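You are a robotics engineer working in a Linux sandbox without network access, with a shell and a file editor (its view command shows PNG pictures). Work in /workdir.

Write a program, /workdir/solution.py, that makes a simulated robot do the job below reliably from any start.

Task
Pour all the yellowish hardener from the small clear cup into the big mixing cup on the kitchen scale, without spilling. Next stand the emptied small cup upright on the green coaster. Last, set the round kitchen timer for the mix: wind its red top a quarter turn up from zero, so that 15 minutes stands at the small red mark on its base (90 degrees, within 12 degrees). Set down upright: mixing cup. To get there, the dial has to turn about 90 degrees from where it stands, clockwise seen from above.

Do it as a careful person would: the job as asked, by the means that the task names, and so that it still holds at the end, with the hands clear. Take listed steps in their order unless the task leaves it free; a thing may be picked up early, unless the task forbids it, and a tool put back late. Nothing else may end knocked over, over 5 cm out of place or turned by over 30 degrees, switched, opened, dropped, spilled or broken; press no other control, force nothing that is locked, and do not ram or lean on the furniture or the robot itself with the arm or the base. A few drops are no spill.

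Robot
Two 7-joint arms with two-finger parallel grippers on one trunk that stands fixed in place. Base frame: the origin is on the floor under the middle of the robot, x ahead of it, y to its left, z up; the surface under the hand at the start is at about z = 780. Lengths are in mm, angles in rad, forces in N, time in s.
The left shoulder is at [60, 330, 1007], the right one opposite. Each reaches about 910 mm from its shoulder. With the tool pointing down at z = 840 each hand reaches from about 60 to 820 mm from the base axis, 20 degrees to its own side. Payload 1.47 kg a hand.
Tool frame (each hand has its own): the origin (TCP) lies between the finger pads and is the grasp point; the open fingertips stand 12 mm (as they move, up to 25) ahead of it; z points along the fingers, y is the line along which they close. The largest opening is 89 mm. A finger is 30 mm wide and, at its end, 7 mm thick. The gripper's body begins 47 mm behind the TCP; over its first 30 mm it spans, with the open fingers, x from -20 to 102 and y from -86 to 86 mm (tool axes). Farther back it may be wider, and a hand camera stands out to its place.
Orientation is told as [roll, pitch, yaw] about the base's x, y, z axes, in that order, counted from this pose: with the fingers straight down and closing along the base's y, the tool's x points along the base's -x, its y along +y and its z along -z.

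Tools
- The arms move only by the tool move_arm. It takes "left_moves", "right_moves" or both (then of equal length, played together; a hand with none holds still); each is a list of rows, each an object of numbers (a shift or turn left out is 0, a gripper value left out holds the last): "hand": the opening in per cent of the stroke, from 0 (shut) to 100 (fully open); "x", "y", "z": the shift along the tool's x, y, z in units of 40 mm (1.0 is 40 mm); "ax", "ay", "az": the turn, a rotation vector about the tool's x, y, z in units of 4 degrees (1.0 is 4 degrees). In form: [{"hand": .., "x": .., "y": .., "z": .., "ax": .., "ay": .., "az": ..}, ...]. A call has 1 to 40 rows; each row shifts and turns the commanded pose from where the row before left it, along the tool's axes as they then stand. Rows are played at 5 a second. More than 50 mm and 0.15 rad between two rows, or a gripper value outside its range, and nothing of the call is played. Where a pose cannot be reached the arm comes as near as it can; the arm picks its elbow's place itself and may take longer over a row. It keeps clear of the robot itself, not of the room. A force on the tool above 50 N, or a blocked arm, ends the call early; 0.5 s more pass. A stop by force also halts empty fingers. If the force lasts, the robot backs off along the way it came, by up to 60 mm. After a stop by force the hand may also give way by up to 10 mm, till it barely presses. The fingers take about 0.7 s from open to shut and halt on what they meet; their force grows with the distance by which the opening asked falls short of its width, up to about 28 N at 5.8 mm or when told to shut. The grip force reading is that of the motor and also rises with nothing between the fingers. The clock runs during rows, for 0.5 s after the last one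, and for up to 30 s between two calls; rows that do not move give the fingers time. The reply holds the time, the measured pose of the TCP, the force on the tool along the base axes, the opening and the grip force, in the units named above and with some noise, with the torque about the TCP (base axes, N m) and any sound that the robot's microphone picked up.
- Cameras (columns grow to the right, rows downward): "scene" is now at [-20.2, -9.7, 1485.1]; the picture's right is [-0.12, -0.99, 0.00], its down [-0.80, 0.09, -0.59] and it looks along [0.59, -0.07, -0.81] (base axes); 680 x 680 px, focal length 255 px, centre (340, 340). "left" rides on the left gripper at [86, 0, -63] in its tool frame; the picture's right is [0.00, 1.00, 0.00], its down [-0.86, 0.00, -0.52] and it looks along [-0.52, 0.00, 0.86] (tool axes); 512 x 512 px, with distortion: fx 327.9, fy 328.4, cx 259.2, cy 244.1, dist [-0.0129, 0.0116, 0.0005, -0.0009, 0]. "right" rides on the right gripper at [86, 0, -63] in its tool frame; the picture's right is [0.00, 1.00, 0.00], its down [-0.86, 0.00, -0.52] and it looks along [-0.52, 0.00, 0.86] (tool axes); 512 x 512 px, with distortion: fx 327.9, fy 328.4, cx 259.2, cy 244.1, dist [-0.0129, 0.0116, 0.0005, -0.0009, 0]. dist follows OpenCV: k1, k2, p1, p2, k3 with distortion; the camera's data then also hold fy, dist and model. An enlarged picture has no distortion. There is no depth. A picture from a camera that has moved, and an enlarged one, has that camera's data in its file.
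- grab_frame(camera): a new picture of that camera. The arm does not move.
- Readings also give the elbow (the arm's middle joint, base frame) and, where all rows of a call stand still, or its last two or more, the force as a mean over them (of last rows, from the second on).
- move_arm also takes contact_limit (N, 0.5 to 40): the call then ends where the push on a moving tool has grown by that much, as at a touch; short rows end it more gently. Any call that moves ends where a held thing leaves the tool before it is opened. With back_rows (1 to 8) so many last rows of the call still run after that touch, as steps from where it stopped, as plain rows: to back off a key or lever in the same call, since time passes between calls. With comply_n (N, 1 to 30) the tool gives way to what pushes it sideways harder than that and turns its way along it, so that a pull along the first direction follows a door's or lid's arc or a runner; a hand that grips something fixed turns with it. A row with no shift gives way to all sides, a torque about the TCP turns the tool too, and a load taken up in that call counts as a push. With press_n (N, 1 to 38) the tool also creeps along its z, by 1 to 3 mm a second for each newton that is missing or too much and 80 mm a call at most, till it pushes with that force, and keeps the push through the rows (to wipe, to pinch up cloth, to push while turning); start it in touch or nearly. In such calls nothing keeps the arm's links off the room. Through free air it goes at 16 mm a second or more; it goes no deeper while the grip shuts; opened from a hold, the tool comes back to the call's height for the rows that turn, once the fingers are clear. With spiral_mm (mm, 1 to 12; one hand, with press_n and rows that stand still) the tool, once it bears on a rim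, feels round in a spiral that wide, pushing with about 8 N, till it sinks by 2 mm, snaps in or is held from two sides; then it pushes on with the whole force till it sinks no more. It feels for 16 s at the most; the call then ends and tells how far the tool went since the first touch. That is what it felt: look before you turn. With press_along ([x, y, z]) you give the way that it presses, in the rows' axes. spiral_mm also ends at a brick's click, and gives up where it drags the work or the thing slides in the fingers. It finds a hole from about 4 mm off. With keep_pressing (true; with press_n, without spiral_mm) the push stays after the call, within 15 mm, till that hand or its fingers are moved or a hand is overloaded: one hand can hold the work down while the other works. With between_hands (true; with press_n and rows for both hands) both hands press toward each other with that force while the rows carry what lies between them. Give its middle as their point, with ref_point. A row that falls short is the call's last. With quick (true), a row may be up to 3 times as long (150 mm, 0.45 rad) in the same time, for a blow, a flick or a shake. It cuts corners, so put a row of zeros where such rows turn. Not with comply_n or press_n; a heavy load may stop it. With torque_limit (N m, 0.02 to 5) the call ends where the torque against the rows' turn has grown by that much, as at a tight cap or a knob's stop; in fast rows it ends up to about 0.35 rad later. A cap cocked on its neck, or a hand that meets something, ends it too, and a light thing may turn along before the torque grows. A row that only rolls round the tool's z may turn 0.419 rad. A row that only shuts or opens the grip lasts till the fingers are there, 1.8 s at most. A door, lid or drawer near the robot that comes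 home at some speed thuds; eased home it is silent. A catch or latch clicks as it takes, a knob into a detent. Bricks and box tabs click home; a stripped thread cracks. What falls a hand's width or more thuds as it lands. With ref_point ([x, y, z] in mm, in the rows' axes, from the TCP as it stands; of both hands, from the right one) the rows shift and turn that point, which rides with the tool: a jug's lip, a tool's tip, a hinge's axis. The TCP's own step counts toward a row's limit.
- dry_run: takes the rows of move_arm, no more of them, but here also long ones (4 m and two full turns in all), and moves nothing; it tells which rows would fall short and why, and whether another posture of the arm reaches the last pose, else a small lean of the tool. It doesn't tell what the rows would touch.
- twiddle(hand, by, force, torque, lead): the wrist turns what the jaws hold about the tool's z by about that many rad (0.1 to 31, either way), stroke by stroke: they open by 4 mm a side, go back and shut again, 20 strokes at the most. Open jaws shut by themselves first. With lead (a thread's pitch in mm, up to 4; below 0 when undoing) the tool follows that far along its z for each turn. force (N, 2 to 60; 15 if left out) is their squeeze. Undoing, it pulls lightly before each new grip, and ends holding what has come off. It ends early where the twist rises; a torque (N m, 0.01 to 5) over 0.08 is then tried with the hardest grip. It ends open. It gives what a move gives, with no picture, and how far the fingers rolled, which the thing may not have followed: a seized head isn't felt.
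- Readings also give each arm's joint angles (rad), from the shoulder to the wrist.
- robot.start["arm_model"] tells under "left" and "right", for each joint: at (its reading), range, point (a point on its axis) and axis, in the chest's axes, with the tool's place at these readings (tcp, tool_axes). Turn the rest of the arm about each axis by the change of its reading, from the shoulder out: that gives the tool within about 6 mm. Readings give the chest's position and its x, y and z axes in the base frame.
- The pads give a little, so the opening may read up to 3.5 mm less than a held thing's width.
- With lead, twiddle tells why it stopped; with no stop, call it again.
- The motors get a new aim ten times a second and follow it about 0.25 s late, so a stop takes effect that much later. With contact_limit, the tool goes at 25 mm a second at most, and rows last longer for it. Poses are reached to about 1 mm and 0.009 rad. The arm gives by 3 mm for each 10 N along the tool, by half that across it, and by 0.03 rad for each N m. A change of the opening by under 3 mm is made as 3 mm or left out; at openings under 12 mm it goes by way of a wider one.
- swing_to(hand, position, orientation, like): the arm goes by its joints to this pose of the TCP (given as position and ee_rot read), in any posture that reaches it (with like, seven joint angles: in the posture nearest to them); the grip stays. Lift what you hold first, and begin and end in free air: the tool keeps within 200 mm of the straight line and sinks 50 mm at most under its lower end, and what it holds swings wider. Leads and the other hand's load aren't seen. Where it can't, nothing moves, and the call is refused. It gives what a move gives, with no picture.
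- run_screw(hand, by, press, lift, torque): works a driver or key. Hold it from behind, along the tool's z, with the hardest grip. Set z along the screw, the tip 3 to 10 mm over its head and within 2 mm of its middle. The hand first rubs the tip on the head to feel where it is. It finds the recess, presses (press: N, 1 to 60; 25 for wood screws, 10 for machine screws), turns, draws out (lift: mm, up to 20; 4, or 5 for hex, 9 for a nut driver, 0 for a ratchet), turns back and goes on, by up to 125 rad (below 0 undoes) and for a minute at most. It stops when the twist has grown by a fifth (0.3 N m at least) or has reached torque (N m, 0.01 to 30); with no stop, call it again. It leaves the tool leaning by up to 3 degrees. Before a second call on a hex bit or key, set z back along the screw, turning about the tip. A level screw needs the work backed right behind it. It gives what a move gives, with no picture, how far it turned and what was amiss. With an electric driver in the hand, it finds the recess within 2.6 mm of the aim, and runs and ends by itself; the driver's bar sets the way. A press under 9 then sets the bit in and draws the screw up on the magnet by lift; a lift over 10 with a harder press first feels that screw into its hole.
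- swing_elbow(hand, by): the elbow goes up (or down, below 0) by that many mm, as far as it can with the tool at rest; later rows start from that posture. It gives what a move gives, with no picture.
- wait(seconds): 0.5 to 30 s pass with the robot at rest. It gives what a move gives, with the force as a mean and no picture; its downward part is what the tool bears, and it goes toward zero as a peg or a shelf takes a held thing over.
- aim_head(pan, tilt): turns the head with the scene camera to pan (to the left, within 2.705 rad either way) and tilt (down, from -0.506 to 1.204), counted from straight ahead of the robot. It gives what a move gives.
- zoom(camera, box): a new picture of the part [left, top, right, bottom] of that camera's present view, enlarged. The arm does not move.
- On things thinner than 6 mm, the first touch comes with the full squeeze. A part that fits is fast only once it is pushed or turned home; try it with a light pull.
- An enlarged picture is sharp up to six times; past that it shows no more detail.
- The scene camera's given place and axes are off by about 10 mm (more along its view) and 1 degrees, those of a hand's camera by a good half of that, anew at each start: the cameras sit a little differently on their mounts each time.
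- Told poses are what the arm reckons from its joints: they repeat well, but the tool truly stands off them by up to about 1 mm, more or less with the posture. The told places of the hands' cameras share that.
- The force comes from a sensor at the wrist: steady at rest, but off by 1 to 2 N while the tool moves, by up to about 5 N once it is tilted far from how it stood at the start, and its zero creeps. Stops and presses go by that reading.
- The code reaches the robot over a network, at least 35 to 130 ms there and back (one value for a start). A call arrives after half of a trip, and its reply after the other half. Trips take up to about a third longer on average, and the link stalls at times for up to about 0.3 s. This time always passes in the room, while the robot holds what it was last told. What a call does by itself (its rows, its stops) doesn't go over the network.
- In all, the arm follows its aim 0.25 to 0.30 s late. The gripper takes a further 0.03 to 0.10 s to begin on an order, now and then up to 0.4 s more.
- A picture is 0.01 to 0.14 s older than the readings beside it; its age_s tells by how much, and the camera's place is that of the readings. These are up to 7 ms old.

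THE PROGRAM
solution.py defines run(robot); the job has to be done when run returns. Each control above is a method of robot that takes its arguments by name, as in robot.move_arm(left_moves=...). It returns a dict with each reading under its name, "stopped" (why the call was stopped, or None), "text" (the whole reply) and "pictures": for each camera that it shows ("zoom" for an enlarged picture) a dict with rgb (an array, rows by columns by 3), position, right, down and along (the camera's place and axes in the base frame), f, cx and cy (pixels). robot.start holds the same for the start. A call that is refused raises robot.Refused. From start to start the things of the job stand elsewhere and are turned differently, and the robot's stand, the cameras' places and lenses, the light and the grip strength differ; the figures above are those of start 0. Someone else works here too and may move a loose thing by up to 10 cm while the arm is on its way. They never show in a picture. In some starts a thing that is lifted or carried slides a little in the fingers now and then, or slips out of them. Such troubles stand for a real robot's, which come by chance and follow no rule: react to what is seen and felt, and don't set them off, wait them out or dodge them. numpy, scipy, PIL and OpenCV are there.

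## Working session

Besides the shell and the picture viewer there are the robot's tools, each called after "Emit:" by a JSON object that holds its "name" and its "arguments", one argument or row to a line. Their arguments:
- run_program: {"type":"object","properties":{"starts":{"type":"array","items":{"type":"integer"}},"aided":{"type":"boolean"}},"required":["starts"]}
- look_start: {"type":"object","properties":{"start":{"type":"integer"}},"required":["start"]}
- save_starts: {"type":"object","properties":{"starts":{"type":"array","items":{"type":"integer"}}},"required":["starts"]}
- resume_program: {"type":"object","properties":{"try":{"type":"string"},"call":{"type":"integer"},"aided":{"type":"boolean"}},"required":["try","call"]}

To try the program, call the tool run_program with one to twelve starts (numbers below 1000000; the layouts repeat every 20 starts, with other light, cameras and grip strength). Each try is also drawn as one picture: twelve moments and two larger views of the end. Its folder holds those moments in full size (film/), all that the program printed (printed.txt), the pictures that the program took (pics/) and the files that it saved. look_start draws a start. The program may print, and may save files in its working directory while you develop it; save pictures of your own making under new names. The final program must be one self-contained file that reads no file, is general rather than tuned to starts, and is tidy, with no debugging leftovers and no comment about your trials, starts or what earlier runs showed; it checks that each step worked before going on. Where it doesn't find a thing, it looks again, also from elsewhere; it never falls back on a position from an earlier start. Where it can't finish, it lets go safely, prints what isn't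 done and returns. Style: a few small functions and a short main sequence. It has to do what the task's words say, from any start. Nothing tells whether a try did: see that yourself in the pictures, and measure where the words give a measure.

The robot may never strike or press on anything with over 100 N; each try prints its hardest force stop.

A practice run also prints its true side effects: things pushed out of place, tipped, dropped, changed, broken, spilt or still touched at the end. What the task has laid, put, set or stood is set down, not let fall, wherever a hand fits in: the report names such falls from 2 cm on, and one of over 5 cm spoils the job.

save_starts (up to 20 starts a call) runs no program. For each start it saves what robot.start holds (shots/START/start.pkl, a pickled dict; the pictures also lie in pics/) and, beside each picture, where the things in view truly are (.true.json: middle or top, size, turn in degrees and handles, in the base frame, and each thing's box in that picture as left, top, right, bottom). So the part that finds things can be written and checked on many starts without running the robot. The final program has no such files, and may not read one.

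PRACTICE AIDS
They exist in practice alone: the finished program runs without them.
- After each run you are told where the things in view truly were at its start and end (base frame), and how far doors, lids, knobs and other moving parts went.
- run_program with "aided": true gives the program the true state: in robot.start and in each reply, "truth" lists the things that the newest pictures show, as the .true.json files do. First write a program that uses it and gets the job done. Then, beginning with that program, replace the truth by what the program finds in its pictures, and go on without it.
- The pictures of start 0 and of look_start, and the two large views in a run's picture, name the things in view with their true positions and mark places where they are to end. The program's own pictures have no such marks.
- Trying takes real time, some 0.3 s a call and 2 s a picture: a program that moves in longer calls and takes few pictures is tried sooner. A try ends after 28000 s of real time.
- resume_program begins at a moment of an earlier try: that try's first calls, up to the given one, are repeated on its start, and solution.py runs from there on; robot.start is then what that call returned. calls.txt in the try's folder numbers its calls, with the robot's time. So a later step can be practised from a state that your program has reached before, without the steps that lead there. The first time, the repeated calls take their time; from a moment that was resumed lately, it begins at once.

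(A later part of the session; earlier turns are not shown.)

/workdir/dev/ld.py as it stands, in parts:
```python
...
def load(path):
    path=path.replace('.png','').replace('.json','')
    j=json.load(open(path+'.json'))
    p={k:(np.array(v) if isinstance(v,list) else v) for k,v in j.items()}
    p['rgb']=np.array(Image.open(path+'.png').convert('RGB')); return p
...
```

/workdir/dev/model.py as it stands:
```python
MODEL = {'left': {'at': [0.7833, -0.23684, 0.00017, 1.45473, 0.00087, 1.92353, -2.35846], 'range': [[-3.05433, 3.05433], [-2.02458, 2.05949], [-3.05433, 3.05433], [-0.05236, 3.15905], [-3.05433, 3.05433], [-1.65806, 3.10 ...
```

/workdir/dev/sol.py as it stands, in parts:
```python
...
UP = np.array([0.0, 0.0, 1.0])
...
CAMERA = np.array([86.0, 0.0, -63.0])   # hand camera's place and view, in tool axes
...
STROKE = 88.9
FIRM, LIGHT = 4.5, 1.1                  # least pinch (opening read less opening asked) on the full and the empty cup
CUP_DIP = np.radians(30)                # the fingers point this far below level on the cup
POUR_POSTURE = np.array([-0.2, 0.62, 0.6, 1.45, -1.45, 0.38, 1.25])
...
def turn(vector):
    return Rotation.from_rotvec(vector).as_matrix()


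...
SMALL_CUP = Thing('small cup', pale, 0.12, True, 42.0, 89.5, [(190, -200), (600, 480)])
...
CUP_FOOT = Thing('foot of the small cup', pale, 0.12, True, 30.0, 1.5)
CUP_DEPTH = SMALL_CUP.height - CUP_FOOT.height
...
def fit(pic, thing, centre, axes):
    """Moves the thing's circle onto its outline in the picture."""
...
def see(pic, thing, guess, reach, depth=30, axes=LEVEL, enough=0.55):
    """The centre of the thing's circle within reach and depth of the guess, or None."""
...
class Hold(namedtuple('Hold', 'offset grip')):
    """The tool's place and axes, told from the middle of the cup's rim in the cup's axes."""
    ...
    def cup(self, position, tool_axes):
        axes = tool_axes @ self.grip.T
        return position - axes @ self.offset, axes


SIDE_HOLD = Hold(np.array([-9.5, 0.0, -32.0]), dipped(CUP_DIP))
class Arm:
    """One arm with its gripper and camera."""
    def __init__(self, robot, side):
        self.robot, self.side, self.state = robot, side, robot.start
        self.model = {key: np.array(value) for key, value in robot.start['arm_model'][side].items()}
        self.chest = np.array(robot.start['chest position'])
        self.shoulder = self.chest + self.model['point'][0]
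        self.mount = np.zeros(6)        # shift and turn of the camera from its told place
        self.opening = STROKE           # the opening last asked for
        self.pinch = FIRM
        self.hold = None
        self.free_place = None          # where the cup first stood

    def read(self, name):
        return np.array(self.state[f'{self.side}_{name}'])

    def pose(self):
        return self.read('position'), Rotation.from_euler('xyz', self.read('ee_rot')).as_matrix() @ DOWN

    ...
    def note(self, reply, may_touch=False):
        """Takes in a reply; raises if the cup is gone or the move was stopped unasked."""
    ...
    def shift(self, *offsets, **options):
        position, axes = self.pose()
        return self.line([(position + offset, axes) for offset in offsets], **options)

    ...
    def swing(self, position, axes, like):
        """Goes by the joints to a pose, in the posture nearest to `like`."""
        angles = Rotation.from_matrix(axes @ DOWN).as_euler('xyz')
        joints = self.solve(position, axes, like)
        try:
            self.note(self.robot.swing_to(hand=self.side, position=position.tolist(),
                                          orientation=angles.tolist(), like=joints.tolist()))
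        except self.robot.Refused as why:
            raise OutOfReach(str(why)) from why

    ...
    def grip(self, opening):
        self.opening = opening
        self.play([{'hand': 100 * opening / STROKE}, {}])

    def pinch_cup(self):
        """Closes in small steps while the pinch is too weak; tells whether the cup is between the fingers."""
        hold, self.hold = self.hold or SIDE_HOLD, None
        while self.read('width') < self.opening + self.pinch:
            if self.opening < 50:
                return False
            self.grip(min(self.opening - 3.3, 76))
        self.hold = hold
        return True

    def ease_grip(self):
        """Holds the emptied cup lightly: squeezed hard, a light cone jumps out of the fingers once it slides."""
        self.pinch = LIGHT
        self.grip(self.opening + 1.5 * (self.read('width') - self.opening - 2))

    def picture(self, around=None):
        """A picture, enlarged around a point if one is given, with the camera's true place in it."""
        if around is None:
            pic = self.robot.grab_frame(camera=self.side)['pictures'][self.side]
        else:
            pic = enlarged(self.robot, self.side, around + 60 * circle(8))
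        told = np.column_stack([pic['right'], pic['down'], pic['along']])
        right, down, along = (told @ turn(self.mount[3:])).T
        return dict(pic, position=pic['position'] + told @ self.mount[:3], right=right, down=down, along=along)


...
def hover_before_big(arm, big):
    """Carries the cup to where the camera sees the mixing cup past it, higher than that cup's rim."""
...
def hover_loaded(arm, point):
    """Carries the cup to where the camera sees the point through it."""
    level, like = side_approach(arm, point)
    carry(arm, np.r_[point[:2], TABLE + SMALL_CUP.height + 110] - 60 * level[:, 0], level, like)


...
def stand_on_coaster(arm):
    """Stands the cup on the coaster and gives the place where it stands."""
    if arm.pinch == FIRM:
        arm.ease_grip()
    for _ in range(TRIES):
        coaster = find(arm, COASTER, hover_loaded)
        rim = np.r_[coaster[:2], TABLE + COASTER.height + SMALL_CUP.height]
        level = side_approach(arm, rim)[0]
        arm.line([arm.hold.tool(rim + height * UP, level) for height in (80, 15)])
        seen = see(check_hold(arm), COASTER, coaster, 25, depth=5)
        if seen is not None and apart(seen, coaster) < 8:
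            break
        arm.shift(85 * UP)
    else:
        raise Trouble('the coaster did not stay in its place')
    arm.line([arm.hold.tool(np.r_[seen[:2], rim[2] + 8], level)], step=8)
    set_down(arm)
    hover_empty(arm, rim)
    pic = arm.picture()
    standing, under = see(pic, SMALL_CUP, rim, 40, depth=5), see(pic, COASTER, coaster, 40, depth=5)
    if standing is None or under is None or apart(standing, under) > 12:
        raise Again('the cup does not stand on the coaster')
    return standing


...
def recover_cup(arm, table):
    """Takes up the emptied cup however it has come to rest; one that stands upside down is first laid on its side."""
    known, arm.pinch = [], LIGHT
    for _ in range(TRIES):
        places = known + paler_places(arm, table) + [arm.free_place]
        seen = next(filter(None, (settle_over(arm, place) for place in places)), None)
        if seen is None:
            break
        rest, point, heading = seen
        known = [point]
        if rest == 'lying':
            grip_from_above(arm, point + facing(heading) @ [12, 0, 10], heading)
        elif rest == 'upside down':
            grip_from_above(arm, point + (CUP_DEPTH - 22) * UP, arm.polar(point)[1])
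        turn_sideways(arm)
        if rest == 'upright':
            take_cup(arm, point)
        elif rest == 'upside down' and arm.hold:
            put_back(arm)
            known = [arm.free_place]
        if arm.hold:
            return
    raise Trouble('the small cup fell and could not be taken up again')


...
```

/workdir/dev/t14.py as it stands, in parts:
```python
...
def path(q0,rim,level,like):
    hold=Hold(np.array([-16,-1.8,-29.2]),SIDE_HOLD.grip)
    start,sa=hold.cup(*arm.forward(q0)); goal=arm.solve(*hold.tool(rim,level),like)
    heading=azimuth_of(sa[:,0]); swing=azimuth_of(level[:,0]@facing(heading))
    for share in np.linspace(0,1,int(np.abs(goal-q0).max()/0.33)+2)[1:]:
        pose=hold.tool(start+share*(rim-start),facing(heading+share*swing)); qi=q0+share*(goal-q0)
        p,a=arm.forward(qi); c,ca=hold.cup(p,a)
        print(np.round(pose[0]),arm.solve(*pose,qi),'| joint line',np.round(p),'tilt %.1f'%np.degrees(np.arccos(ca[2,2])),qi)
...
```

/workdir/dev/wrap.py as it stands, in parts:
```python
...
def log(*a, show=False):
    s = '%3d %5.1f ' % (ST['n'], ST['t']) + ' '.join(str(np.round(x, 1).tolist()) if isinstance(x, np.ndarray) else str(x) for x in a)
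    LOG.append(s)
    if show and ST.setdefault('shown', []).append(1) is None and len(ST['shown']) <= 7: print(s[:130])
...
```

```bash
cd /workdir && sed -n 36,46p runs/020_start8/calls.txt | cut -c1-150; cat dev/r3.py | head -20; cat > dev/r4.py <<'E'

def run(robot):
    robot.start['arm_model'] = MODEL
    a = Arm(robot, 'left')
    def show(tag):
        r = robot.grab_frame(camera='left')
        t = [t for t in r['truth'] if t['name'] == 'small mixing cup']
        p, R = a.pose()
        print(tag, 'w', a.read('width'), 'g', a.read('grasp_force'), 'Fz', a.read('ft_force')[2], t and (np.round((t[0]['centre'] - p) @ R, 1).tolist(), t[0]['centre'][2], t[0]['tilt']))
    a.grip(72.7); show('72.7')
    a.shift(8 * UP, step=4); show('lift')
    a.note(robot.wait(seconds=3)); show('wait')
    a.grip(69.4); show('69.4')
    a.grip(66.1); show('66.1')
    a.grip(69.4); show('69.4')
    a.grip(72.7); show('72.7')
    a.grip(66.1); show('66.1')
    a.grip(72.5); show('72.5')
E
cat dev/sol.py dev/model.py dev/r4.py > solution.py
```

```text
36 32.7 s move_arm
37 32.8 s grab_frame
38 34.6 s move_arm
39 34.6 s grab_frame
40 36.0 s move_arm
41 37.1 s move_arm
42 38.3 s move_arm
43 39.3 s move_arm
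44 40.6 s move_arm
45 40.6 s grab_frame
46 42.8 s move_arm

def run(robot):
    np.set_printoptions(precision=2, suppress=True, linewidth=170)
    robot.start.setdefault('arm_model', MODEL)
    arm = Arm(robot, 'left'); arm.state = robot.wait(seconds=0.5); arm.opening = 66
    hold = Hold(np.array([-16, -1.8, -29.2]), SIDE_HOLD.grip)
    big = np.array([799, 85, 964.]); radial = arm.polar(big)[1]
    rim = big + facing(radial) @ [-270, 0, 0]; rim[2] = 1079
    A = hold.tool(rim, facing(radial - 0.25)); qa = arm.solve(*A, np.array([-0.75 - radial, 0.45, 0.55, 2.1, -1.55, -0.6, 0.75]))
    B = hold.tool(*pour_pose(big, facing(radial + 0.26), 0, 150)); qb = arm.solve(*B, POUR_POSTURE)
    def go(tag, q, pose=None):
        t = arm.state['t']
        try: arm.swing(*(pose or arm.forward(q)), q); print(tag, 'ok %.1fs' % (arm.state['t'] - t), 'dq', arm.read('joint angles') - q, arm.read('width'))
        except OutOfReach as e: print(tag, 'REFUSED', q[4:6])
    mix = lambda s: qa + s * (qb - qa)
    go('A', qa, A); go('B', qb, B); go('A', qa, A); go('B', qb, B); go('A', qa, A)
    for s in (0.3, 0.9, 1, 0.9, 0.3, 0, 0.2, 0.4, 0.5, 0.6, 0.7, 0.8, 1, 0.8, 0.7, 0.6, 0.5, 0.4, 0.2, 0): go('s%.1f' % s, mix(s))
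```

Emit:
{"name": "resume_program", "arguments": {
  "try": "020_start8",
  "call": 40,
  "aided": true
}}

```text
start 8: the program ran to its end; ended at 51 s after 18 calls; force stops 0; side effects: cup small is still touched; picture: runs/021_start8/film.png
truly, at the start (base frame, mm): small mixing cup middle [394.0, 91.0, 825.0], turned 2.0 degrees; mixing cup middle [849.0, 135.0, 882.0], turned 75.0 degrees; resin coaster middle [288.0, -52.0, 784.0], turned 90.0 degrees; dial middle [438.0, -171.0, 828.0], turned to 0.0 degrees (shut 0.0, open 355.0); kitchen timer middle [438.0, -171.0, 797.0], turned -45.0 degrees
truly, at the end (base frame, mm): small mixing cup middle [396.0, 88.0, 825.0], turned 3.0 degrees; mixing cup middle [849.0, 135.0, 882.0], turned 75.0 degrees; resin coaster middle [288.0, -52.0, 784.0], turned 90.0 degrees; dial middle [438.0, -171.0, 828.0], turned to 0.0 degrees (shut 0.0, open 355.0); kitchen timer middle [438.0, -171.0, 797.0], turned -45.0 degrees; glove box middle [647.0, -156.0, 812.0], turned -98.0 degrees; power key middle [769.0, 154.0, 801.0], slid to -0.0 (shut 0.0, open 2.0); tare key middle [786.0, 76.0, 801.0], slid to -0.0 (shut 0.0, open 2.0); funnel middle [700.0, 390.0, 846.0], turned 110.0 degrees
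truly, parts that move: dial turns from 0 (shut) to 355 (open) degrees: 0 at the start, 0 to 0 on the way, 0 at the end; power key slides from 0 (shut) to 2 (open) mm: -0 at the start, -0 to -0 on the way, -0 at the end; tare key slides from 0 (shut) to 2 (open) mm: -0 at the start, -0 to -0 on the way, -0 at the end
72.7 w 74.9 g 3.7 Fz 1.1 ([-5.0, -0.2, 14.4], 825.0, 0)
lift w 74.9 g 3.7 Fz -0.8 ([-4.4, 0.3, 14.8], 833.0, 0)
wait w 74.9 g 3.1 Fz -0.6 ([-4.9, -0.0, 15.1], 833.0, 0)
69.4 w 73.3 g 8.9 Fz -0.7 ([-4.8, -0.0, 15.0], 833.0, 0)
66.1 w 72.4 g 15.0 Fz -0.6 ([-5.0, 0.1, 16.1], 832.0, 0)
69.4 w 73.6 g 8.3 Fz -0.6 ([-4.9, -0.3, 15.7], 832.0, 0)
72.7 w 75.6 g 5.9 Fz 1.8 ([-11.0, -0.3, 20.2], 825.0, 0)
66.1 w 73.6 g 16.0 Fz 0.4 ([-10.7, 0.0, 21.0], 825.0, 0)
72.5 w 75.6 g 5.6 Fz 1.1 ([-11.0, -0.1, 21.1], 825.0, 0)
```

```bash
cd /workdir/dev && python3 - <<'E'
s=open('sol.py').read()
def rep(a,b,cnt=1):
    global s
    assert s.count(a)==cnt,(a,s.count(a))
    s=s.replace(a,b)
def between(a,b,new):
    global s
    i=s.index(a); j=s.index(b,i); s=s[:i]+new+s[j:]
between("FIRM, LIGHT =","CUP_DIP =","PINCH = 1.5                             # least opening read less opening asked while the cup is held\n")
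rep("        self.pinch = FIRM\n","")
rep("self.opening + self.pinch","self.opening + PINCH")
between("    def ease_grip","    def picture","")
rep("""    if arm.pinch == FIRM:
        arm.ease_grip()
""","")
rep("    known, arm.pinch = [], LIGHT\n","    known = []\n")
open('sol.py','w').write(s)
E
cat > endure.py <<'E'

# ======== dev only: carry the cup to and fro ========
_pour, _stand = pour, stand_on_coaster
def shuttle(arm, key):
    while ST.setdefault(key, 0) < 8:
        ST[key] += 1
        hover_before_big(arm, np.array([800, 150, 964.])); hover_loaded(arm, np.array([380, 60, 789.]))
    log('SHUTTLED', key)
def pour(arm): shuttle(arm, 'full'); return _pour(arm)
def stand_on_coaster(arm): shuttle(arm, 'empty'); return _stand(arm)
def wind_timer(arm, cup): pass
E
cat sol.py wrap.py endure.py > ../solution.py; cat > sl.sh <<'E'
for d in "$@"; do echo "$d: $(grep -h 'SLID\|LIQUID\|STOP stopped (left hand): the held\|SHUTTLED\|REFUSED\|DROP\|thud' $d/log.txt | sed 's/LIQUID.*/L/; s/STOP.*/OUT/; s/REFUSED.*/REF/; s/TEXT.*/thud/; s/ tilt.*//; s/^ *[0-9]* *//; s/\.0//g; s/SLID //; s/, / /g' | tr '\n' ';')"; done
E
```

```text
(no output)
```

Emit:
{"name": "run_program", "arguments": {
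  "starts": [5,7,8,13,14,17],
  "aided": true
}}

```text
start 5: the program ran to its end; ended at 268 s after 261 calls; force stops 0; side effects: none; picture: runs/022_start5/film.png
truly, at the start (base frame, mm): small mixing cup middle [423.0, 158.0, 825.0], turned -161.0 degrees; mixing cup middle [799.0, 85.0, 882.0], turned 75.0 degrees; resin coaster middle [234.0, 184.0, 784.0], turned 180.0 degrees; dial middle [283.0, -405.0, 828.0], turned to 0.0 degrees (shut 0.0, open 355.0)
truly, at the end (base frame, mm): small mixing cup middle [235.0, 181.0, 834.0], turned 168.0 degrees; mixing cup middle [799.0, 85.0, 882.0], turned 75.0 degrees; resin coaster middle [233.0, 182.0, 784.0], turned -180.0 degrees; dial middle [283.0, -405.0, 828.0], turned to 0.0 degrees (shut 0.0, open 355.0); masking tape middle [640.0, 480.0, 796.0], turned -90.0 degrees; funnel middle [650.0, 340.0, 846.0], turned 110.0 degrees; kitchen timer middle [283.0, -405.0, 797.0], turned 50.0 degrees
truly, parts that move: dial turns from 0 (shut) to 355 (open) degrees: 0 at the start, 0 to 0 on the way, 0 at the end; power key slides from 0 (shut) to 2 (open) mm: -0 at the start, -0 to -0 on the way, -0 at the end; tare key slides from 0 (shut) to 2 (open) mm: -0 at the start, -0 to -0 on the way, -0 at the end
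103  95.3 SEE small cup 15 None score 0.52 err None 0.1s
110 102.6 SLID [8.0, -0.0, 7.0] tilt 15 [800.0, 131.0, 1085.0]
110 102.6 SEE small cup 15 None score 0.41 err None 0.1s
113 106.8 SEE small cup 15 None score 0.39 err None 0.1s
115 114.7 SEE small cup 15 None score 0.38 err None 0.1s
117 119.2 SEE small cup 15 None score 0.33 err None 0.1s
119 128.0 SEE small cup 15 None score 0.31 err None 0.1s
Once more: the cup does not stand on the coaster.
slides 4

start 7: the program ran to its end; ended at 281 s after 248 calls; force stops 0; side effects: cup small is still touched; picture: runs/022_start7/film.png
truly, at the start (base frame, mm): small mixing cup middle [223.0, 207.0, 825.0], turned -1.0 degrees; mixing cup middle [799.0, 135.0, 882.0], turned 75.0 degrees; resin coaster middle [255.0, -90.0, 784.0], turned -40.0 degrees; dial middle [393.0, -126.0, 828.0], turned to 0.0 degrees (shut 0.0, open 355.0)
truly, at the end (base frame, mm): small mixing cup middle [225.0, 207.0, 905.0], turned -8.0 degrees; mixing cup middle [799.0, 135.0, 882.0], turned 75.0 degrees; resin coaster middle [255.0, -90.0, 784.0], turned -40.0 degrees; dial middle [393.0, -126.0, 828.0], turned to 0.0 degrees (shut 0.0, open 355.0); kitchen timer middle [393.0, -126.0, 797.0], turned -17.0 degrees
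truly, parts that move: dial turns from 0 (shut) to 355 (open) degrees: 0 at the start, 0 to 0 on the way, 0 at the end; power key slides from 0 (shut) to 2 (open) mm: -0 at the start, -0 to -0 on the way, -0 at the end; tare key slides from 0 (shut) to 2 (open) mm: -0 at the start, -0 to -0 on the way, -0 at the end
131 141.2 SEE small cup 15 None score 0.51 err None 0.1s
133 150.1 SEE small cup 15 None score 0.50 err None 0.2s
185 214.4 SEE small cup 15 None score 0.52 err None 0.1s
197 227.2 SEE small cup 15 None score 0.44 err None 0.1s
209 239.9 SEE small cup 15 None score 0.45 err None 0.2s
221 252.7 SEE small cup 15 None score 0.48 err None 0.1s
233 265.4 SEE small cup 15 None score 0.49 err None 0.1s
Not done: stand the small cup on the coaster, set the timer (stopped in row 6 (left hand): the arm was blocked (forearm on something outside); the commanded pose is now the measured one).
The left hand could not be cleared: stopped in row 6 (left hand): the arm was blocked (hand on something outside); the commanded pose is now the measured one.
slides 9

start 8: the program ran to its end; ended at 367 s after 313 calls; force stops 0; side effects: none; picture: runs/022_start8/film.png
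truly, at the start (base frame, mm): small mixing cup middle [394.0, 91.0, 825.0], turned 2.0 degrees; mixing cup middle [849.0, 135.0, 882.0], turned 75.0 degrees; resin coaster middle [288.0, -52.0, 784.0], turned 90.0 degrees; dial middle [438.0, -171.0, 828.0], turned to 0.0 degrees (shut 0.0, open 355.0); kitchen timer middle [438.0, -171.0, 797.0], turned -45.0 degrees
truly, at the end (base frame, mm): small mixing cup middle [289.0, -51.0, 834.0], turned 21.0 degrees; mixing cup middle [849.0, 135.0, 882.0], turned 75.0 degrees; resin coaster middle [288.0, -52.0, 784.0], turned 90.0 degrees; dial middle [438.0, -171.0, 828.0], turned to 0.0 degrees (shut 0.0, open 355.0); masking tape middle [690.0, 530.0, 796.0], turned -90.0 degrees; funnel middle [700.0, 390.0, 846.0], turned 110.0 degrees; kitchen timer middle [438.0, -171.0, 797.0], turned -45.0 degrees
truly, parts that move: dial turns from 0 (shut) to 355 (open) degrees: 0 at the start, 0 to 0 on the way, 0 at the end; power key slides from 0 (shut) to 2 (open) mm: -0 at the start, -0 to -0 on the way, -0 at the end; tare key slides from 0 (shut) to 2 (open) mm: -0 at the start, -0 to -0 on the way, -0 at the end
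Once more: the cup slipped out of the fingers.
229 257.6 FALLEN [438.0, 87.0, 820.0] lying [412.0, 63.0, 815.3] 274 0.98 true [410.0, 60.0, 815.0] 85
252 289.6 STOP stopped (left hand): the held thing left the tool; t
Once more: the cup slipped out of the fingers.
278 317.4 FALLEN [408.0, -111.0, 820.0] lying [369.0, -85.0, 815.3] 280 0.86 true [366.0, -83.0, 815.0] 85
slides 5

start 13: the program ran to its end; ended at 329 s after 286 calls; force stops 0; side effects: none; picture: runs/022_start13/film.png
truly, at the start (base frame, mm): small mixing cup middle [374.0, 223.0, 825.0], turned 131.0 degrees; mixing cup middle [849.0, 135.0, 882.0], turned 75.0 degrees; resin coaster middle [355.0, -55.0, 784.0], turned 51.0 degrees; dial middle [360.0, -253.0, 828.0], turned to 0.0 degrees (shut 0.0, open 355.0)
truly, at the end (base frame, mm): small mixing cup middle [355.0, -55.0, 834.0], turned 82.0 degrees; mixing cup middle [849.0, 135.0, 882.0], turned 75.0 degrees; resin coaster middle [355.0, -55.0, 784.0], turned 51.0 degrees; dial middle [360.0, -253.0, 828.0], turned to 0.0 degrees (shut 0.0, open 355.0); kitchen timer middle [360.0, -253.0, 797.0], turned -90.0 degrees; masking tape middle [690.0, 530.0, 796.0], turned -90.0 degrees; funnel middle [700.0, 390.0, 846.0], turned 110.0 degrees
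truly, parts that move: dial turns from 0 (shut) to 355 (open) degrees: 0 at the start, 0 to 0 on the way, 0 at the end; power key slides from 0 (shut) to 2 (open) mm: -0 at the start, -0 to -0 on the way, -0 at the end; tare key slides from 0 (shut) to 2 (open) mm: -0 at the start, -0 to -0 on the way, -0 at the end
 88  84.5 SEE small cup 15 None score 0.49 err None 0.1s
 92  88.1 SEE small cup 15 None score 0.46 err None 0.1s
 96  91.8 SEE small cup 15 None score 0.48 err None 0.1s
100  95.4 SEE small cup 15 None score 0.39 err None 0.1s
104  99.0 SEE small cup 15 None score 0.47 err None 0.1s
108 102.7 SEE small cup 15 None score 0.40 err None 0.1s
115 107.8 SEE small cup 15 None score 0.44 err None 0.1s
Once more: the cup slipped out of the fingers.
Once more: the cup slipped out of the fingers.
slides 7

start 14: the program ran to its end; ended at 287 s after 265 calls; force stops 0; side effects: cup small tipped; picture: runs/022_start14/film.png
truly, at the start (base frame, mm): small mixing cup middle [294.0, 164.0, 825.0], turned -72.0 degrees; mixing cup middle [799.0, 135.0, 882.0], turned 75.0 degrees; resin coaster middle [439.0, -33.0, 784.0], turned -124.0 degrees; dial middle [304.0, -99.0, 828.0], turned to 0.0 degrees (shut 0.0, open 355.0)
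truly, at the end (base frame, mm): small mixing cup middle [470.0, -116.0, 816.0], turned 170.0 degrees; mixing cup middle [799.0, 135.0, 882.0], turned 75.0 degrees; resin coaster middle [434.0, -37.0, 784.0], turned -126.0 degrees; dial middle [304.0, -99.0, 828.0], turned to 0.0 degrees (shut 0.0, open 355.0); kitchen timer middle [304.0, -99.0, 797.0], turned -95.0 degrees; glove box middle [597.0, -156.0, 812.0], turned -97.0 degrees; tare key middle [736.0, 76.0, 801.0], slid to -0.0 (shut 0.0, open 2.0); power key middle [719.0, 154.0, 801.0], slid to -0.0 (shut 0.0, open 2.0); kitchen scale middle [792.0, 129.0, 792.0], turned -78.0 degrees
truly, parts that move: dial turns from 0 (shut) to 355 (open) degrees: 0 at the start, 0 to 0 on the way, 0 at the end; power key slides from 0 (shut) to 2 (open) mm: -0 at the start, -0 to -0 on the way, -0 at the end; tare key slides from 0 (shut) to 2 (open) mm: -0 at the start, -0 to -0 on the way, -0 at the end
 65  61.7 SEE small cup 15 None score 0.53 err None 0.1s
 69  65.3 SEE small cup 15 None score 0.46 err None 0.1s
 73  68.9 SEE small cup 15 None score 0.53 err None 0.1s
 77  72.4 SEE small cup 15 None score 0.51 err None 0.1s
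 81  76.0 SEE small cup 15 None score 0.48 err None 0.1s
 85  79.7 SEE small cup 15 None score 0.46 err None 0.1s
 90  84.6 SEE small cup 15 None score 0.37 err None 0.1s
Once more: the cup slipped out of the fingers.
Once more: stopped in row 2 (left hand): the held thing left the tool; the commanded pose is now the measured one.
Once more: stopped in row 1 (left hand): the held thing left the tool; the commanded pose is now the measured one.
Once more: stopped (left hand): the held thing left the tool; the commanded pose is now the measured one.
Once more: the cup slipped out of the fingers.
Not done: stand the small cup on the coaster, set the timer (the cup was lost too often).
slides 7

start 17: the program ran to its end; ended at 264 s after 243 calls; force stops 0; side effects: cup small is still touched; picture: runs/022_start17/film.png
truly, at the start (base frame, mm): small mixing cup middle [236.0, 82.0, 825.0], turned -101.0 degrees; mixing cup middle [799.0, 85.0, 882.0], turned 75.0 degrees; resin coaster middle [261.0, -56.0, 784.0], turned -173.0 degrees; dial middle [263.0, -331.0, 828.0], turned to 0.0 degrees (shut 0.0, open 355.0)
truly, at the end (base frame, mm): small mixing cup middle [236.0, 86.0, 884.0], turned -93.0 degrees; mixing cup middle [799.0, 85.0, 882.0], turned 75.0 degrees; resin coaster middle [261.0, -56.0, 784.0], turned -173.0 degrees; dial middle [263.0, -331.0, 828.0], turned to 0.0 degrees (shut 0.0, open 355.0); kitchen timer middle [263.0, -331.0, 797.0], turned 161.0 degrees
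truly, parts that move: dial turns from 0 (shut) to 355 (open) degrees: 0 at the start, 0 to 0 on the way, 0 at the end; power key slides from 0 (shut) to 2 (open) mm: -0 at the start, -0 to -0 on the way, -0 at the end; tare key slides from 0 (shut) to 2 (open) mm: -0 at the start, -0 to -0 on the way, -0 at the end
141 159.8 SLID [16.0, 1.0, -3.0] tilt 3 [538.0, 215.0, 1052.0]
159 179.2 SEE small cup 15 None score 0.54 err None 0.2s
171 191.3 SEE small cup 15 None score 0.55 err None 0.1s
183 203.5 SEE small cup 15 None score 0.48 err None 0.1s
195 215.5 SEE small cup 15 None score 0.47 err None 0.2s
207 228.0 SEE small cup 15 None score 0.46 err None 0.1s
219 239.9 SEE small cup 15 None score 0.51 err None 0.1s
Not done: stand the small cup on the coaster, set the timer (stopped in row 6 (left hand): the arm was blocked (hand on something outside); the commanded pose is now the measured one).
The left hand could not be cleared: stopped in row 7 (left hand): the arm was blocked (hand on something outside); the commanded pose is now the measured one.
slides 6
```

```bash
cd /workdir && bash dev/sl.sh runs/022_*; for s in 5 7 13 14; do echo == $s; grep "HOLD" runs/022_start$s/log.txt | awk '{$1="";print}' | sed 's/HOLD//; s/, / /g' | awk 'NR%3==1' | cut -c1-100; done
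```

```text
runs/022_start13: 44.9 [3 0 1];52.8 [3 1 -0];84.5 [2 1 2];88.1 [1 -1 4];91.8 [2 -0 3];102.7 SHUTTLED full;137.8 L;152.4 [5 1 -2];159.7 [5 1 -0];188.8 thud;188.8 OUT;251.2 thud;251.2 OUT;307.4 SHUTTLED empty;
runs/022_start14: 53.7 [3 -0 -2];79.7 [2 -0 2];84.6 [2 -0 7];88.2 [2 1 -0];103.4 [6 0 -2];103.4 SHUTTLED full;151 L;163.3 [0 -4 0];174.2 [5 0 -1];176.3 OUT;248.6 OUT;274.7 SHUTTLED empty;
runs/022_start17: 103.1 SHUTTLED full;141.6 L;159.8 [16 1 -3];172.9 [4 -0 -0];203.5 [8 1 -1];233.7 [6 -0 -1];246.2 [3 1 -1];253.1 [4 -0 -1];253.1 SHUTTLED empty;
runs/022_start5: 90.3 [3 0 1];90.3 SHUTTLED full;95.3 [2 -0 2];102.6 [8 -0 7];128 L;153.6 [5 0 -1];179.2 SHUTTLED empty;250.9 SHUTTLED empty;
runs/022_start7: 45.4 [-6 1 5];93.5 [4 1 -1];108.2 SHUTTLED full;136.3 [4 1 -1];150.1 L;193.1 [7 -0 -2];199.7 [6 -1 0];207.7 [5 1 -0];220.4 [3 0 -1];252.7 [3 0 -0];265.4 SHUTTLED empty;278.9 [11 -0 0];
runs/022_start8: 71.2 [1 1 2];82.5 [-2 1 1];94.6 SHUTTLED full;132.8 L;146.7 [7 -0 -4];196.1 [9 1 -2];235.1 thud;286.1 SHUTTLED empty;289.6 thud;289.6 OUT;346.9 SHUTTLED empty;353.7 [3 1 -2];
== 5
 38.4  [-12.3 1.4 -29.6] [0.3 0.3 0.0] true [-5.5 -0.1 15.1] 0
 50.0  [-13.3 1.4 -29.2] [0.4 0.6 0.0] true [-4.0 0.3 16.4] 2
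 59.5  [-15.9 1.0 -29.4] [0.4 0.6 0.0] true [-3.5 -0.2 15.9] 6
 68.9  [-14.4 1.7 -29.6] [0.4 0.6 0.0] true [-4.0 0.3 15.8] 6
 77.7  [-15.9 1.4 -29.0] [0.4 0.6 0.0] true [-3.8 0.3 15.4] 6
 86.4  [-14.4 1.6 -28.5] [0.4 0.6 0.0] true [-4.8 -0.2 16.0] 6
 102.6  [-24.9 -1.8 -22.7] [0.4 0.6 0.0] true [7.8 -0.7 26.4] 15
 119.2  [-24.9 -1.8 -22.7] [0.4 0.6 0.0] true [8.1 0.6 26.1] 119
 143.4  [-24.9 -1.8 -22.7] [0.4 0.6 0.0] true [8.0 -0.4 26.9] 15
 151.0  [-24.9 -1.8 -22.7] [0.4 0.6 0.0] true [8.4 -0.1 26.1] 15
 158.7  [-24.9 -1.8 -22.7] [0.4 0.6 0.0] true [13.2 0.0 25.3] 17
 166.4  [-24.9 -1.8 -22.7] [0.4 0.6 0.0] true [12.3 -0.1 24.7] 17
 174.1  [-24.9 -1.8 -22.7] [0.4 0.6 0.0] true [12.8 -0.1 24.5] 17
 182.9  [-24.9 -1.8 -22.7] [0.4 0.6 0.0] true [13.3 -0.2 25.2] 18
 191.5  [-24.9 -1.8 -22.7] [0.4 0.6 0.0] true [12.1 -0.3 24.7] 17
 256.4  [-12.0 0.7 -29.8] [0.2 0.4 -0.0] true [-6.0 -0.1 14.1] 0
== 7
 37.9  [-10.7 -1.6 -30.5] [-0.4 -0.1 0.0] true [-5.0 -0.1 13.7] 0
 51.7  [-12.2 -0.1 -22.9] [-0.5 0.2 -0.0] true [-11.2 0.2 18.0] 0
 63.4  [-16.2 -1.4 -21.3] [0.1 4.0 -0.0] true [-11.4 -0.1 20.7] 1
 76.0  [-16.0 -0.6 -21.2] [-0.1 3.5 -0.0] true [-11.0 -0.5 20.1] 1
 88.6  [-16.6 -1.9 -23.7] [-0.2 5.9 -0.0] true [-9.8 -0.6 19.4] 1
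 102.9  [-18.9 -0.2 -29.2] [-0.0 9.8 -0.0] true [-5.3 0.2 18.1] 1
 121.9  [-22.2 -0.1 -31.5] [-0.1 11.3 -0.0] true [-2.9 0.1 19.4] 3
 141.2  [-20.9 0.2 -42.7] [-2.9 19.9 0.1] true [2.2 1.0 18.0] 120
 172.7  [-21.3 -1.0 -40.3] [-3.2 18.5 0.2] true [2.1 0.7 18.0] 1
 193.1  [-22.0 -0.6 -48.1] [-0.5 20.5 -0.3] true [9.3 0.4 16.7] 3
 214.4  [-22.9 -0.1 -60.1] [-0.1 22.9 -0.4] true [20.7 0.1 16.6] 0
 233.2  [-22.7 -0.5 -64.2] [-0.2 23.6 -0.3] true [24.6 0.3 15.8] 0
 252.7  [-22.8 -0.0 -63.7] [-0.2 23.7 -0.3] true [27.2 0.3 16.1] 0
 270.3  [-22.3 -0.0 -67.8] [-0.3 24.1 -0.3] true [27.2 -0.2 15.9] 0
== 13
 39.2  [-12.0 0.7 -29.6] [-0.4 0.0 -0.0] true [-4.6 -1.3 16.1] 0
 52.8  [-14.4 -0.2 -31.7] [-0.8 1.5 -0.0] true [-0.6 -0.5 16.7] 4
 64.4  [-14.5 0.8 -33.4] [-0.5 4.9 -0.0] true [-1.7 -1.1 16.3] 1
 76.4  [-15.2 -0.4 -31.8] [-0.5 4.9 -0.0] true [-0.9 -1.0 16.1] 5
 88.1  [-17.1 0.4 -31.3] [-0.5 4.9 -0.0] true [2.1 -1.0 23.7] 12
 99.0  [-17.1 0.4 -31.3] [-0.5 4.9 -0.0] true [4.0 -0.5 26.8] 15
 113.0  [-17.1 0.4 -31.3] [-0.5 4.9 -0.0] true [4.5 -0.7 26.0] 15
 128.9  [-17.1 0.4 -31.3] [-0.5 4.9 -0.0] true [1.9 -2.2 27.5] 120
 156.1  [-17.1 0.4 -31.3] [-0.5 4.9 -0.0] true [4.1 -1.1 25.6] 16
 167.1  [-17.1 0.4 -31.3] [-0.5 4.9 -0.0] true [9.0 -0.8 25.9] 17
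 178.7  [-17.1 0.4 -31.3] [-0.5 4.9 -0.0] true [10.7 -1.6 24.7] 18
 245.7  [-9.8 -0.4 -28.3] [0.1 3.5 -0.0] true [-6.0 -0.4 15.9] 3
 314.8  [-11.4 1.0 -26.1] [-0.5 2.0 -0.0] true [-8.3 -1.8 16.8] 1
== 14
 39.3  [-12.8 -0.2 -31.6] [-1.2 1.4 0.0] true [-5.5 -0.8 14.6] 2
 53.7  [-17.3 0.7 -34.7] [-0.4 4.6 -0.0] true [-0.2 -1.1 12.4] 8
 65.3  [-17.5 0.5 -35.6] [-0.4 4.6 -0.0] true [0.9 -1.8 13.3] 12
 76.0  [-17.5 0.5 -35.6] [-0.4 4.6 -0.0] true [1.9 -0.7 15.8] 12
 88.2  [-17.5 0.5 -35.6] [-0.4 4.6 -0.0] true [8.4 -0.5 24.9] 16
 99.3  [-17.5 0.5 -35.6] [-0.4 4.6 -0.0] true [7.4 -1.0 25.7] 16
 113.5  [-17.5 0.5 -35.6] [-0.4 4.6 -0.0] true [12.6 -1.2 24.7] 19
 126.2  [-17.5 0.5 -35.6] [-0.4 4.6 -0.0] true [12.7 -1.2 25.0] 19
 142.2  [-17.5 0.5 -35.6] [-0.4 4.6 -0.0] true [12.9 1.9 25.0] 119
 166.9  [-17.5 0.5 -35.6] [-0.4 4.6 -0.0] true [12.7 -1.0 24.8] 18
 254.5  [-9.5 0.0 -32.0] [0.0 0.0 0.0] true [5.3 0.5 49.7] 124
 264.2  [-9.5 0.0 -32.0] [0.0 0.0 0.0] true [4.8 0.2 49.4] 124
 272.1  [-9.5 0.0 -32.0] [0.0 0.0 0.0] true [5.1 0.7 49.4] 124
```

```bash
cd /workdir && grep -v "SEE small cup 70\|HEAD\|SEE foot" runs/022_start14/log.txt | awk '$2>=172' | sed 's/ left / /; s/swing_to/sw/; s/move_arm/mv/; s/ F \[.*//; s/, / /g' | cut -c1-130 | grep -v "^ *[0-9]* *[0-9.]* sw .* w 88" | head -90
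```

```text
164 172.0 sw [480.9 188.9 1009.6] w 68.3 g 8.9
165 173.2 sw [432.8 160.8 976.1] w 68.3 g 8.0
166 174.2 sw [382.0 137.1 943.2] w 67.7 g 7.3
167 174.2 SLID [5.0 0.0 -1.0] tilt 21 [382.0 108.0 949.0]
167 174.2 SEE small cup 15 None score 0.25 err None 0.1s
167 174.2 HOLD [-17.5 0.5 -35.6] [-0.4 4.6 -0.0] true [17.7 -0.5 23.8] 21
168 175.6 sw [433.0 161.5 976.5] w 68.3 g 0.1
169 176.3 sw [432.7 161.5 976.5] w 64.7 g 0.0
169 176.3 STOP stopped (left hand): the held thing the tool; t
170 177.3 mv [432.8 161.5 976.4] w 61.7 g 0.1
171 178.4 mv [432.8 161.5 976.4] w 58.7 g 0.1
172 179.4 mv [432.8 161.5 976.4] w 55.4 g 0.0
173 180.4 mv [432.8 161.5 976.4] w 52.8 g 0.0
174 181.5 mv [432.8 161.5 976.4] w 49.5 g 0.0
175 182.9 mv [432.8 161.5 976.4] w 88.8 g 0.1
176 183.7 mv [432.6 161.6 999.9] w 88.8 g 0.0
191 199.1 FALLEN [528.0 6.0 820.0] upside down [491.1 -3.6 796.3] None 0.00 true [493.0 1.0 830.0] 171
193 201.2 FALLEN [491.1 -3.6 796.3] upside down [489.0 -2.9 792.9] None 0.00 true [493.0 1.0 830.0] 171
195 208.9 mv [488.9 -3.1 858.6] w 88.8 g 0.1
196 210.1 mv [489.0 -3.1 858.6] w 75.6 g 0.0
197 211.1 mv [489.0 -3.1 858.7] w 72.9 g 0.0
198 212.7 mv [488.9 -3.2 858.9] w 71.9 g 0.0
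198 212.7 STOP stopped in row 2 (left hand): the held thing th
199 213.9 mv [488.9 -3.2 858.9] w 88.8 g 0.0
200 215.8 mv [488.5 -3.2 999.5] w 88.8 g 0.1
206 222.3 MOVED small mixing cup [493.0 1.0 830.0] [489.0 -5.0 830.0] tilt 171
206 222.3 MOVED resin coaster [439.0 -33.0 784.0] [437.0 -35.0 784.0] tilt 0
209 225.1 FALLEN [525.0 0.0 820.0] upside down [486.8 -9.6 797.3] None 0.00 true [489.0 -5.0 830.0] 171
211 226.4 FALLEN [486.8 -9.6 797.3] upside down [484.6 -9.2 793.4] None 0.00 true [489.0 -5.0 830.0] 171
213 234.9 mv [484.1 -9.1 859.4] w 88.8 g 0.0
214 236.1 mv [484.3 -9.1 859.5] w 75.9 g 0.0
215 237.1 mv [484.3 -9.1 859.5] w 72.9 g 0.3
216 238.7 mv [484.0 -8.7 859.0] w 71.9 g 0.0
217 239.5 mv [484.2 -8.6 877.6] w 68.6 g 0.1
217 239.5 STOP stopped in row 1 (left hand): the held thing th
218 240.5 mv [484.3 -8.6 878.1] w 66.7 g 1.3
219 242.3 mv [484.6 -8.8 878.4] w 65.7 g 7.0
220 243.4 sw [499.9 12.0 896.6] w 65.7 g 6.7
221 245.0 sw [513.1 32.9 913.0] w 65.3 g 6.7
222 246.1 sw [527.4 53.4 926.0] w 65.3 g 6.7
223 247.3 sw [541.0 74.3 933.0] w 65.3 g 6.1
224 248.6 sw [555.4 97.7 938.7] w 63.7 g 3.4
224 248.6 STOP stopped (left hand): the held thing the tool; t
225 249.8 mv [555.1 96.7 938.8] w 62.4 g 11.3
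226 250.9 sw [554.9 122.9 957.6] w 62.4 g 11.2
227 252.1 sw [551.2 153.0 982.1] w 62.4 g 11.8
228 253.4 sw [542.7 184.9 1012.1] w 62.0 g 11.7
229 254.5 sw [528.9 218.0 1047.1] w 62.0 g 11.2
230 254.5 MOVED resin coaster [437.0 -35.0 784.0] [434.0 -37.0 784.0] tilt 0
230 254.5 SEE small cup 15 None score 0.24 err None 0.1s
230 254.5 HOLD [-9.5 0.0 -32.0] [0.0 0.0 0.0] true [5.3 0.5 49.7] 124
231 255.8 sw [485.1 184.2 1013.5] w 62.0 g 11.7
232 256.9 sw [434.1 155.1 980.3] w 62.0 g 11.9
233 257.9 sw [380.8 129.3 948.2] w 62.0 g 11.7
234 257.9 SEE small cup 15 None score 0.20 err None 0.1s
234 257.9 HOLD [-9.5 0.0 -32.0] [0.0 0.0 0.0] true [5.1 0.1 49.3] 124
235 259.3 sw [460.2 169.8 997.7] w 62.0 g 12.3
236 260.7 sw [529.1 218.3 1047.6] w 62.0 g 11.7
237 260.7 SEE small cup 15 None score 0.23 err None 0.1s
237 260.7 HOLD [-9.5 0.0 -32.0] [0.0 0.0 0.0] true [4.6 0.0 49.5] 124
238 262.1 sw [485.6 185.1 1014.3] w 62.0 g 11.6
239 263.1 sw [434.8 155.2 979.9] w 62.0 g 11.6
240 264.2 sw [380.8 129.2 947.6] w 62.0 g 11.9
241 264.2 SEE small cup 15 None score 0.19 err None 0.1s
241 264.2 HOLD [-9.5 0.0 -32.0] [0.0 0.0 0.0] true [4.8 0.2 49.4] 124
242 265.8 sw [460.0 169.3 998.1] w 62.0 g 11.4
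243 266.9 sw [529.8 218.2 1047.0] w 62.0 g 11.7
244 266.9 SEE small cup 15 None score 0.23 err None 0.1s
244 266.9 HOLD [-9.5 0.0 -32.0] [0.0 0.0 0.0] true [5.5 -0.1 49.4] 124
245 268.4 sw [460.7 169.3 996.6] w 62.0 g 11.5
246 269.6 sw [380.7 129.1 947.5] w 62.0 g 11.2
247 269.6 SEE small cup 15 None score 0.20 err None 0.1s
247 269.6 HOLD [-9.5 0.0 -32.0] [0.0 0.0 0.0] true [5.0 0.3 49.3] 124
248 270.9 sw [460.2 169.2 997.0] w 62.0 g 11.6
249 272.1 sw [529.3 218.0 1047.2] w 62.0 g 11.3
250 272.1 SEE small cup 15 None score 0.27 err None 0.1s
250 272.1 HOLD [-9.5 0.0 -32.0] [0.0 0.0 0.0] true [5.1 0.7 49.4] 124
251 273.5 sw [460.7 169.3 997.0] w 62.0 g 11.5
252 274.7 sw [380.8 129.7 947.9] w 62.0 g 11.8
253 274.7 SEE small cup 15 None score 0.18 err None 0.1s
253 274.7 HOLD [-9.5 0.0 -32.0] [0.0 0.0 0.0] true [5.7 0.1 49.5] 124
253 274.7 SHUTTLED empty
257 277.4 sw [418.0 37.4 947.2] w 62.0 g 11.2
258 277.4 SEE small cup 15 None score 0.22 err None 0.1s
258 277.4 HOLD [-9.5 0.0 -32.0] [0.0 0.0 0.0] true [5.4 0.2 49.6] 124
259 277.4 SEE coaster 130 [432.2 -43.8 774.6] score 0.60 err [-1.8 -6.8 -14.4] 0.2s
260 280.4 mv [431.3 -34.3 861.6] w 59.7 g 0.0
260 280.4 STOP stopped in row 7 (left hand): the held thing th
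261 281.4 mv [431.5 -34.3 861.9] w 56.4 g 0.0
262 282.5 mv [431.5 -34.3 861.8] w 52.5 g 0.0
```

```bash
cd /workdir && for s in 8 13; do grep -v "SEE \|HEAD\|HOLD" runs/022_start$s/log.txt | sed 's/ left / /; s/swing_to/sw/; s/move_arm/mv/; s/ F \[.*//; s/, / /g' | cut -c1-130 > /tmp/l.txt; grep -B3 "thud" /tmp/l.txt | grep -v "^--"; grep FALLEN /tmp/l.txt; echo; done; ls runs/022_start13/pics | head; ls runs/022_start13/pics | wc -l
```

```text
205 233.0 sw [444.4 161.7 967.8] w 68.8 g 5.8
206 234.1 sw [412.5 147.9 947.9] w 66.1 g 0.1
207 235.1 mv [412.6 148.0 947.9] w 63.2 g 0.0
207 235.1 TEXT ['heard: thud']
247 286.1 SHUTTLED empty
251 288.6 sw [366.8 101.6 1025.9] w 74.9 g 0.7
252 289.6 sw [365.4 92.4 1021.0] w 72.7 g 0.1
252 289.6 TEXT ['heard: thud']
229 257.6 FALLEN [438.0 87.0 820.0] lying [412.0 63.0 815.3] 274 0.98 true [410.0 60.0 815.0] 85
231 260.5 FALLEN [412.0 63.0 815.3] lying [413.0 59.0 815.3] 276 0.89 true [410.0 60.0 815.0] 85
276 314.6 FALLEN [327.0 78.0 820.0] None None None 0.48 true [366.0 -83.0 815.0] 85
278 317.4 FALLEN [408.0 -111.0 820.0] lying [369.0 -85.0 815.3] 280 0.86 true [366.0 -83.0 815.0] 85
280 319.9 FALLEN [369.0 -85.0 815.3] lying [369.0 -84.0 815.3] 277 0.76 true [366.0 -83.0 815.0] 85

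173 186.1 sw [381.1 136.9 948.1] w 68.8 g 8.8
175 187.4 sw [432.7 161.1 981.2] w 68.8 g 9.0
176 188.8 sw [476.5 184.6 1010.6] w 65.2 g 0.0
176 188.8 TEXT ['heard: thud']
223 247.8 sw [461.6 170.3 999.3] w 72.5 g 9.1
224 249.0 sw [379.9 129.1 951.3] w 72.5 g 9.6
226 251.2 sw [431.7 153.0 982.2] w 68.4 g 0.0
226 251.2 TEXT ['heard: thud']
197 210.2 FALLEN [279.0 228.0 820.0] None None None 0.45 true [422.0 70.0 815.0] 85
199 212.9 FALLEN [402.0 87.0 820.0] lying [422.0 71.0 815.3] 320 0.95 true [422.0 70.0 815.0] 85
201 214.8 FALLEN [422.0 71.0 815.3] lying [422.0 70.0 815.3] 320 0.92 true [422.0 70.0 815.0] 85
249 274.7 FALLEN [279.0 228.0 820.0] None None None 0.41 true [493.0 200.0 815.0] 85
251 277.4 FALLEN [534.0 246.0 820.0] lying [492.0 202.0 815.3] 60 0.94 true [493.0 200.0 815.0] 85
253 280.8 FALLEN [492.0 202.0 815.3] lying [491.0 203.0 815.3] 60 0.90 true [493.0 200.0 815.0] 85

000_left.json
000_left.png
000_right.json
000_right.png
000_scene.json
000_scene.png
014_scene.json
014_scene.png
015_zoom.json
015_zoom.png
150
```

```bash
cd /workdir/dev && cat ld.py; for s in 5 7 8 13 14 17; do grep "swing_to" ../runs/022_start$s/log.txt | awk '$2>45 && $2<48' | head -1 | sed 's/.* w /w /; s/ F.*//'; done; grep SURVEY ../runs/022_start13/log.txt | head -1;  cat ../runs/022_start13/pics/099_left.json 2>/dev/null | head -c 600; ls ../runs/022_start13/pics | sed -n '30,60p' | tr '\n' ' '
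```

```text
import json, numpy as np
from PIL import Image
def load(path):
    path=path.replace('.png','').replace('.json','')
    j=json.load(open(path+'.json'))
    p={k:(np.array(v) if isinstance(v,list) else v) for k,v in j.items()}
    p['rgb']=np.array(Image.open(path+'.png').convert('RGB')); return p
def truth(path):
    j=json.load(open(path+'.true.json'))
    return {t['name']:t for t in (j if isinstance(j,list) else j.get('things',[]))}
w 72.0 g 7.2
w 74.9 g 5.8
w 74.9 g 3.9
w 72.0 g 9.4
w 71.6 g 9.0
w 72.8 g 10.9
 31  28.2 SURVEY small cup [371.4, 223.6, 869.3] err [-2.6, 0.6, -0.7] mount [5.7, 8.3, 0.2] [-0.2, -0.1, 0.0] dial 0.0
034_left.png 035_zoom.json 035_zoom.png 037_left.json 037_left.png 039_left.json 039_left.png 041_left.json 041_left.png 044_left.json 044_left.png 050_left.json 050_left.png 056_left.json 056_left.png 059_left.json 059_left.png 064_left.json 064_left.png 069_left.json 069_left.png 073_left.json 073_left.png 078_left.json 078_left.png 083_left.json 083_left.png 088_left.json 088_left.png 092_left.json 092_left.png 
```

```bash
cd /workdir/dev && cat > t25.py <<'E'
import re,sys,glob,os
from sol import *; import sol
from ld import load
np.set_printoptions(precision=1,suppress=True,linewidth=190)
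CAMAX=np.array([[0,1,0],[-0.856,0,-0.517],[-0.517,0,0.856]]).T
def measure(hold,pic,position,axes):
    for pivot in (0,0.15,0.3):
        rim, cup_axes = hold.cup(position, axes @ turn([0, -pivot, 0]))
        rim = see(pic, SMALL_CUP, rim, 15, depth=15, axes=cup_axes)
        if rim is not None: break
    else: return hold,None
    for _ in range(2):
        foot = see(pic, CUP_FOOT, rim - CUP_DEPTH * cup_axes[:, 2], 20, depth=2, axes=cup_axes, enough=0.45)
        if foot is not None:
            cup_axes = turn(np.cross(cup_axes[:, 2], rim - foot) / CUP_DEPTH) @ cup_axes
            rim = fit(pic, SMALL_CUP, rim, cup_axes)
    return Hold((position - rim) @ cup_axes, cup_axes.T @ axes), (pivot, foot is not None)
for s in sys.argv[1:]:
    d=f'../runs/022_start{s}'; L=open(d+'/log.txt').read().split('\n')
    m=re.search(r'mount (\[.*?\]) (\[.*?\])',[l for l in L if 'SURVEY small' in l][0]); mount=np.r_[eval(m[1]),np.radians(eval(m[2]))]
    hold=SIDE_HOLD
    for k,l in enumerate([l for l in L if ' HOLD ' in l][:26]):
        n=int(l.split()[0]); f=f'{d}/pics/{n:03d}_left'
        if not os.path.exists(f+'.png'): continue
        pic=load(f); told=np.column_stack([pic['right'],pic['down'],pic['along']]); axes=told@CAMAX.T; u,_,v=np.linalg.svd(axes); axes=u@v
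        position=pic['position']-axes@CAMERA
        right,down,along=(told@turn(mount[3:])).T; pic=dict(pic,position=pic['position']+told@mount[:3],right=right,down=down,along=along)
        hold,ok=measure(hold,pic,position,axes)
        rim,ca=hold.cup(position,axes)
        if k>8: print(n,ok,hold.offset,np.degrees(Rotation.from_matrix(SIDE_HOLD.grip @ hold.grip.T).as_rotvec()),'centre',(rim-45*ca[:,2]-position)@axes,'tilt %.0f'%np.degrees(np.arccos(ca[2,2])),l.split('true')[1])
E
python3 t25.py 13 14
```

```text
88 (0, False) [-17.1  -0.1 -28.8] [-0.8  1.2  0. ] centre [-6.   0.1 22.8] tilt 4  [0.8, -0.2, 19.2] 11
92 (0, False) [-17.2   0.1 -28.4] [-0.8  1.2  0. ] centre [-6.3  0.3 23. ] tilt 4  [2.1, -1.0, 23.7] 12
146 (0.3, True) [-26.2   0.2 -40.9] [-0.6 20.5  0.1] centre [ 0.3  0.3 26.5] tilt 90  [9.2, 0.1, 25.4] 17
98 (0.3, False) [-20.7  -0.8 -43.5] [-0.  17.2  0. ] centre [ 3.1 -0.8 20.5] tilt 13  [8.0, -0.9, 25.8] 16
117 (0, False) [-34.7  -1.9 -42.1] [-0.  17.2  0. ] centre [ 4.9 -1.9 34.5] tilt 13  [13.6, -0.6, 24.8] 19
134 None [-34.7  -1.9 -42.1] [-0.  17.2  0. ] centre [ 4.9 -1.9 34.5] tilt 13  [13.3, -1.1, 25.2] 19
```

```bash
cd /workdir && python3 -c "
from PIL import Image
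fs=['runs/022_start13/pics/044_left.png','runs/022_start13/pics/092_left.png','runs/022_start14/pics/117_left.png']
im=Image.new('RGB',(1536,512))
for i,f in enumerate(fs): im.paste(Image.open(f),(512*i,0))
im.save('/tmp/m.png')"
```

```text
(no output)
```

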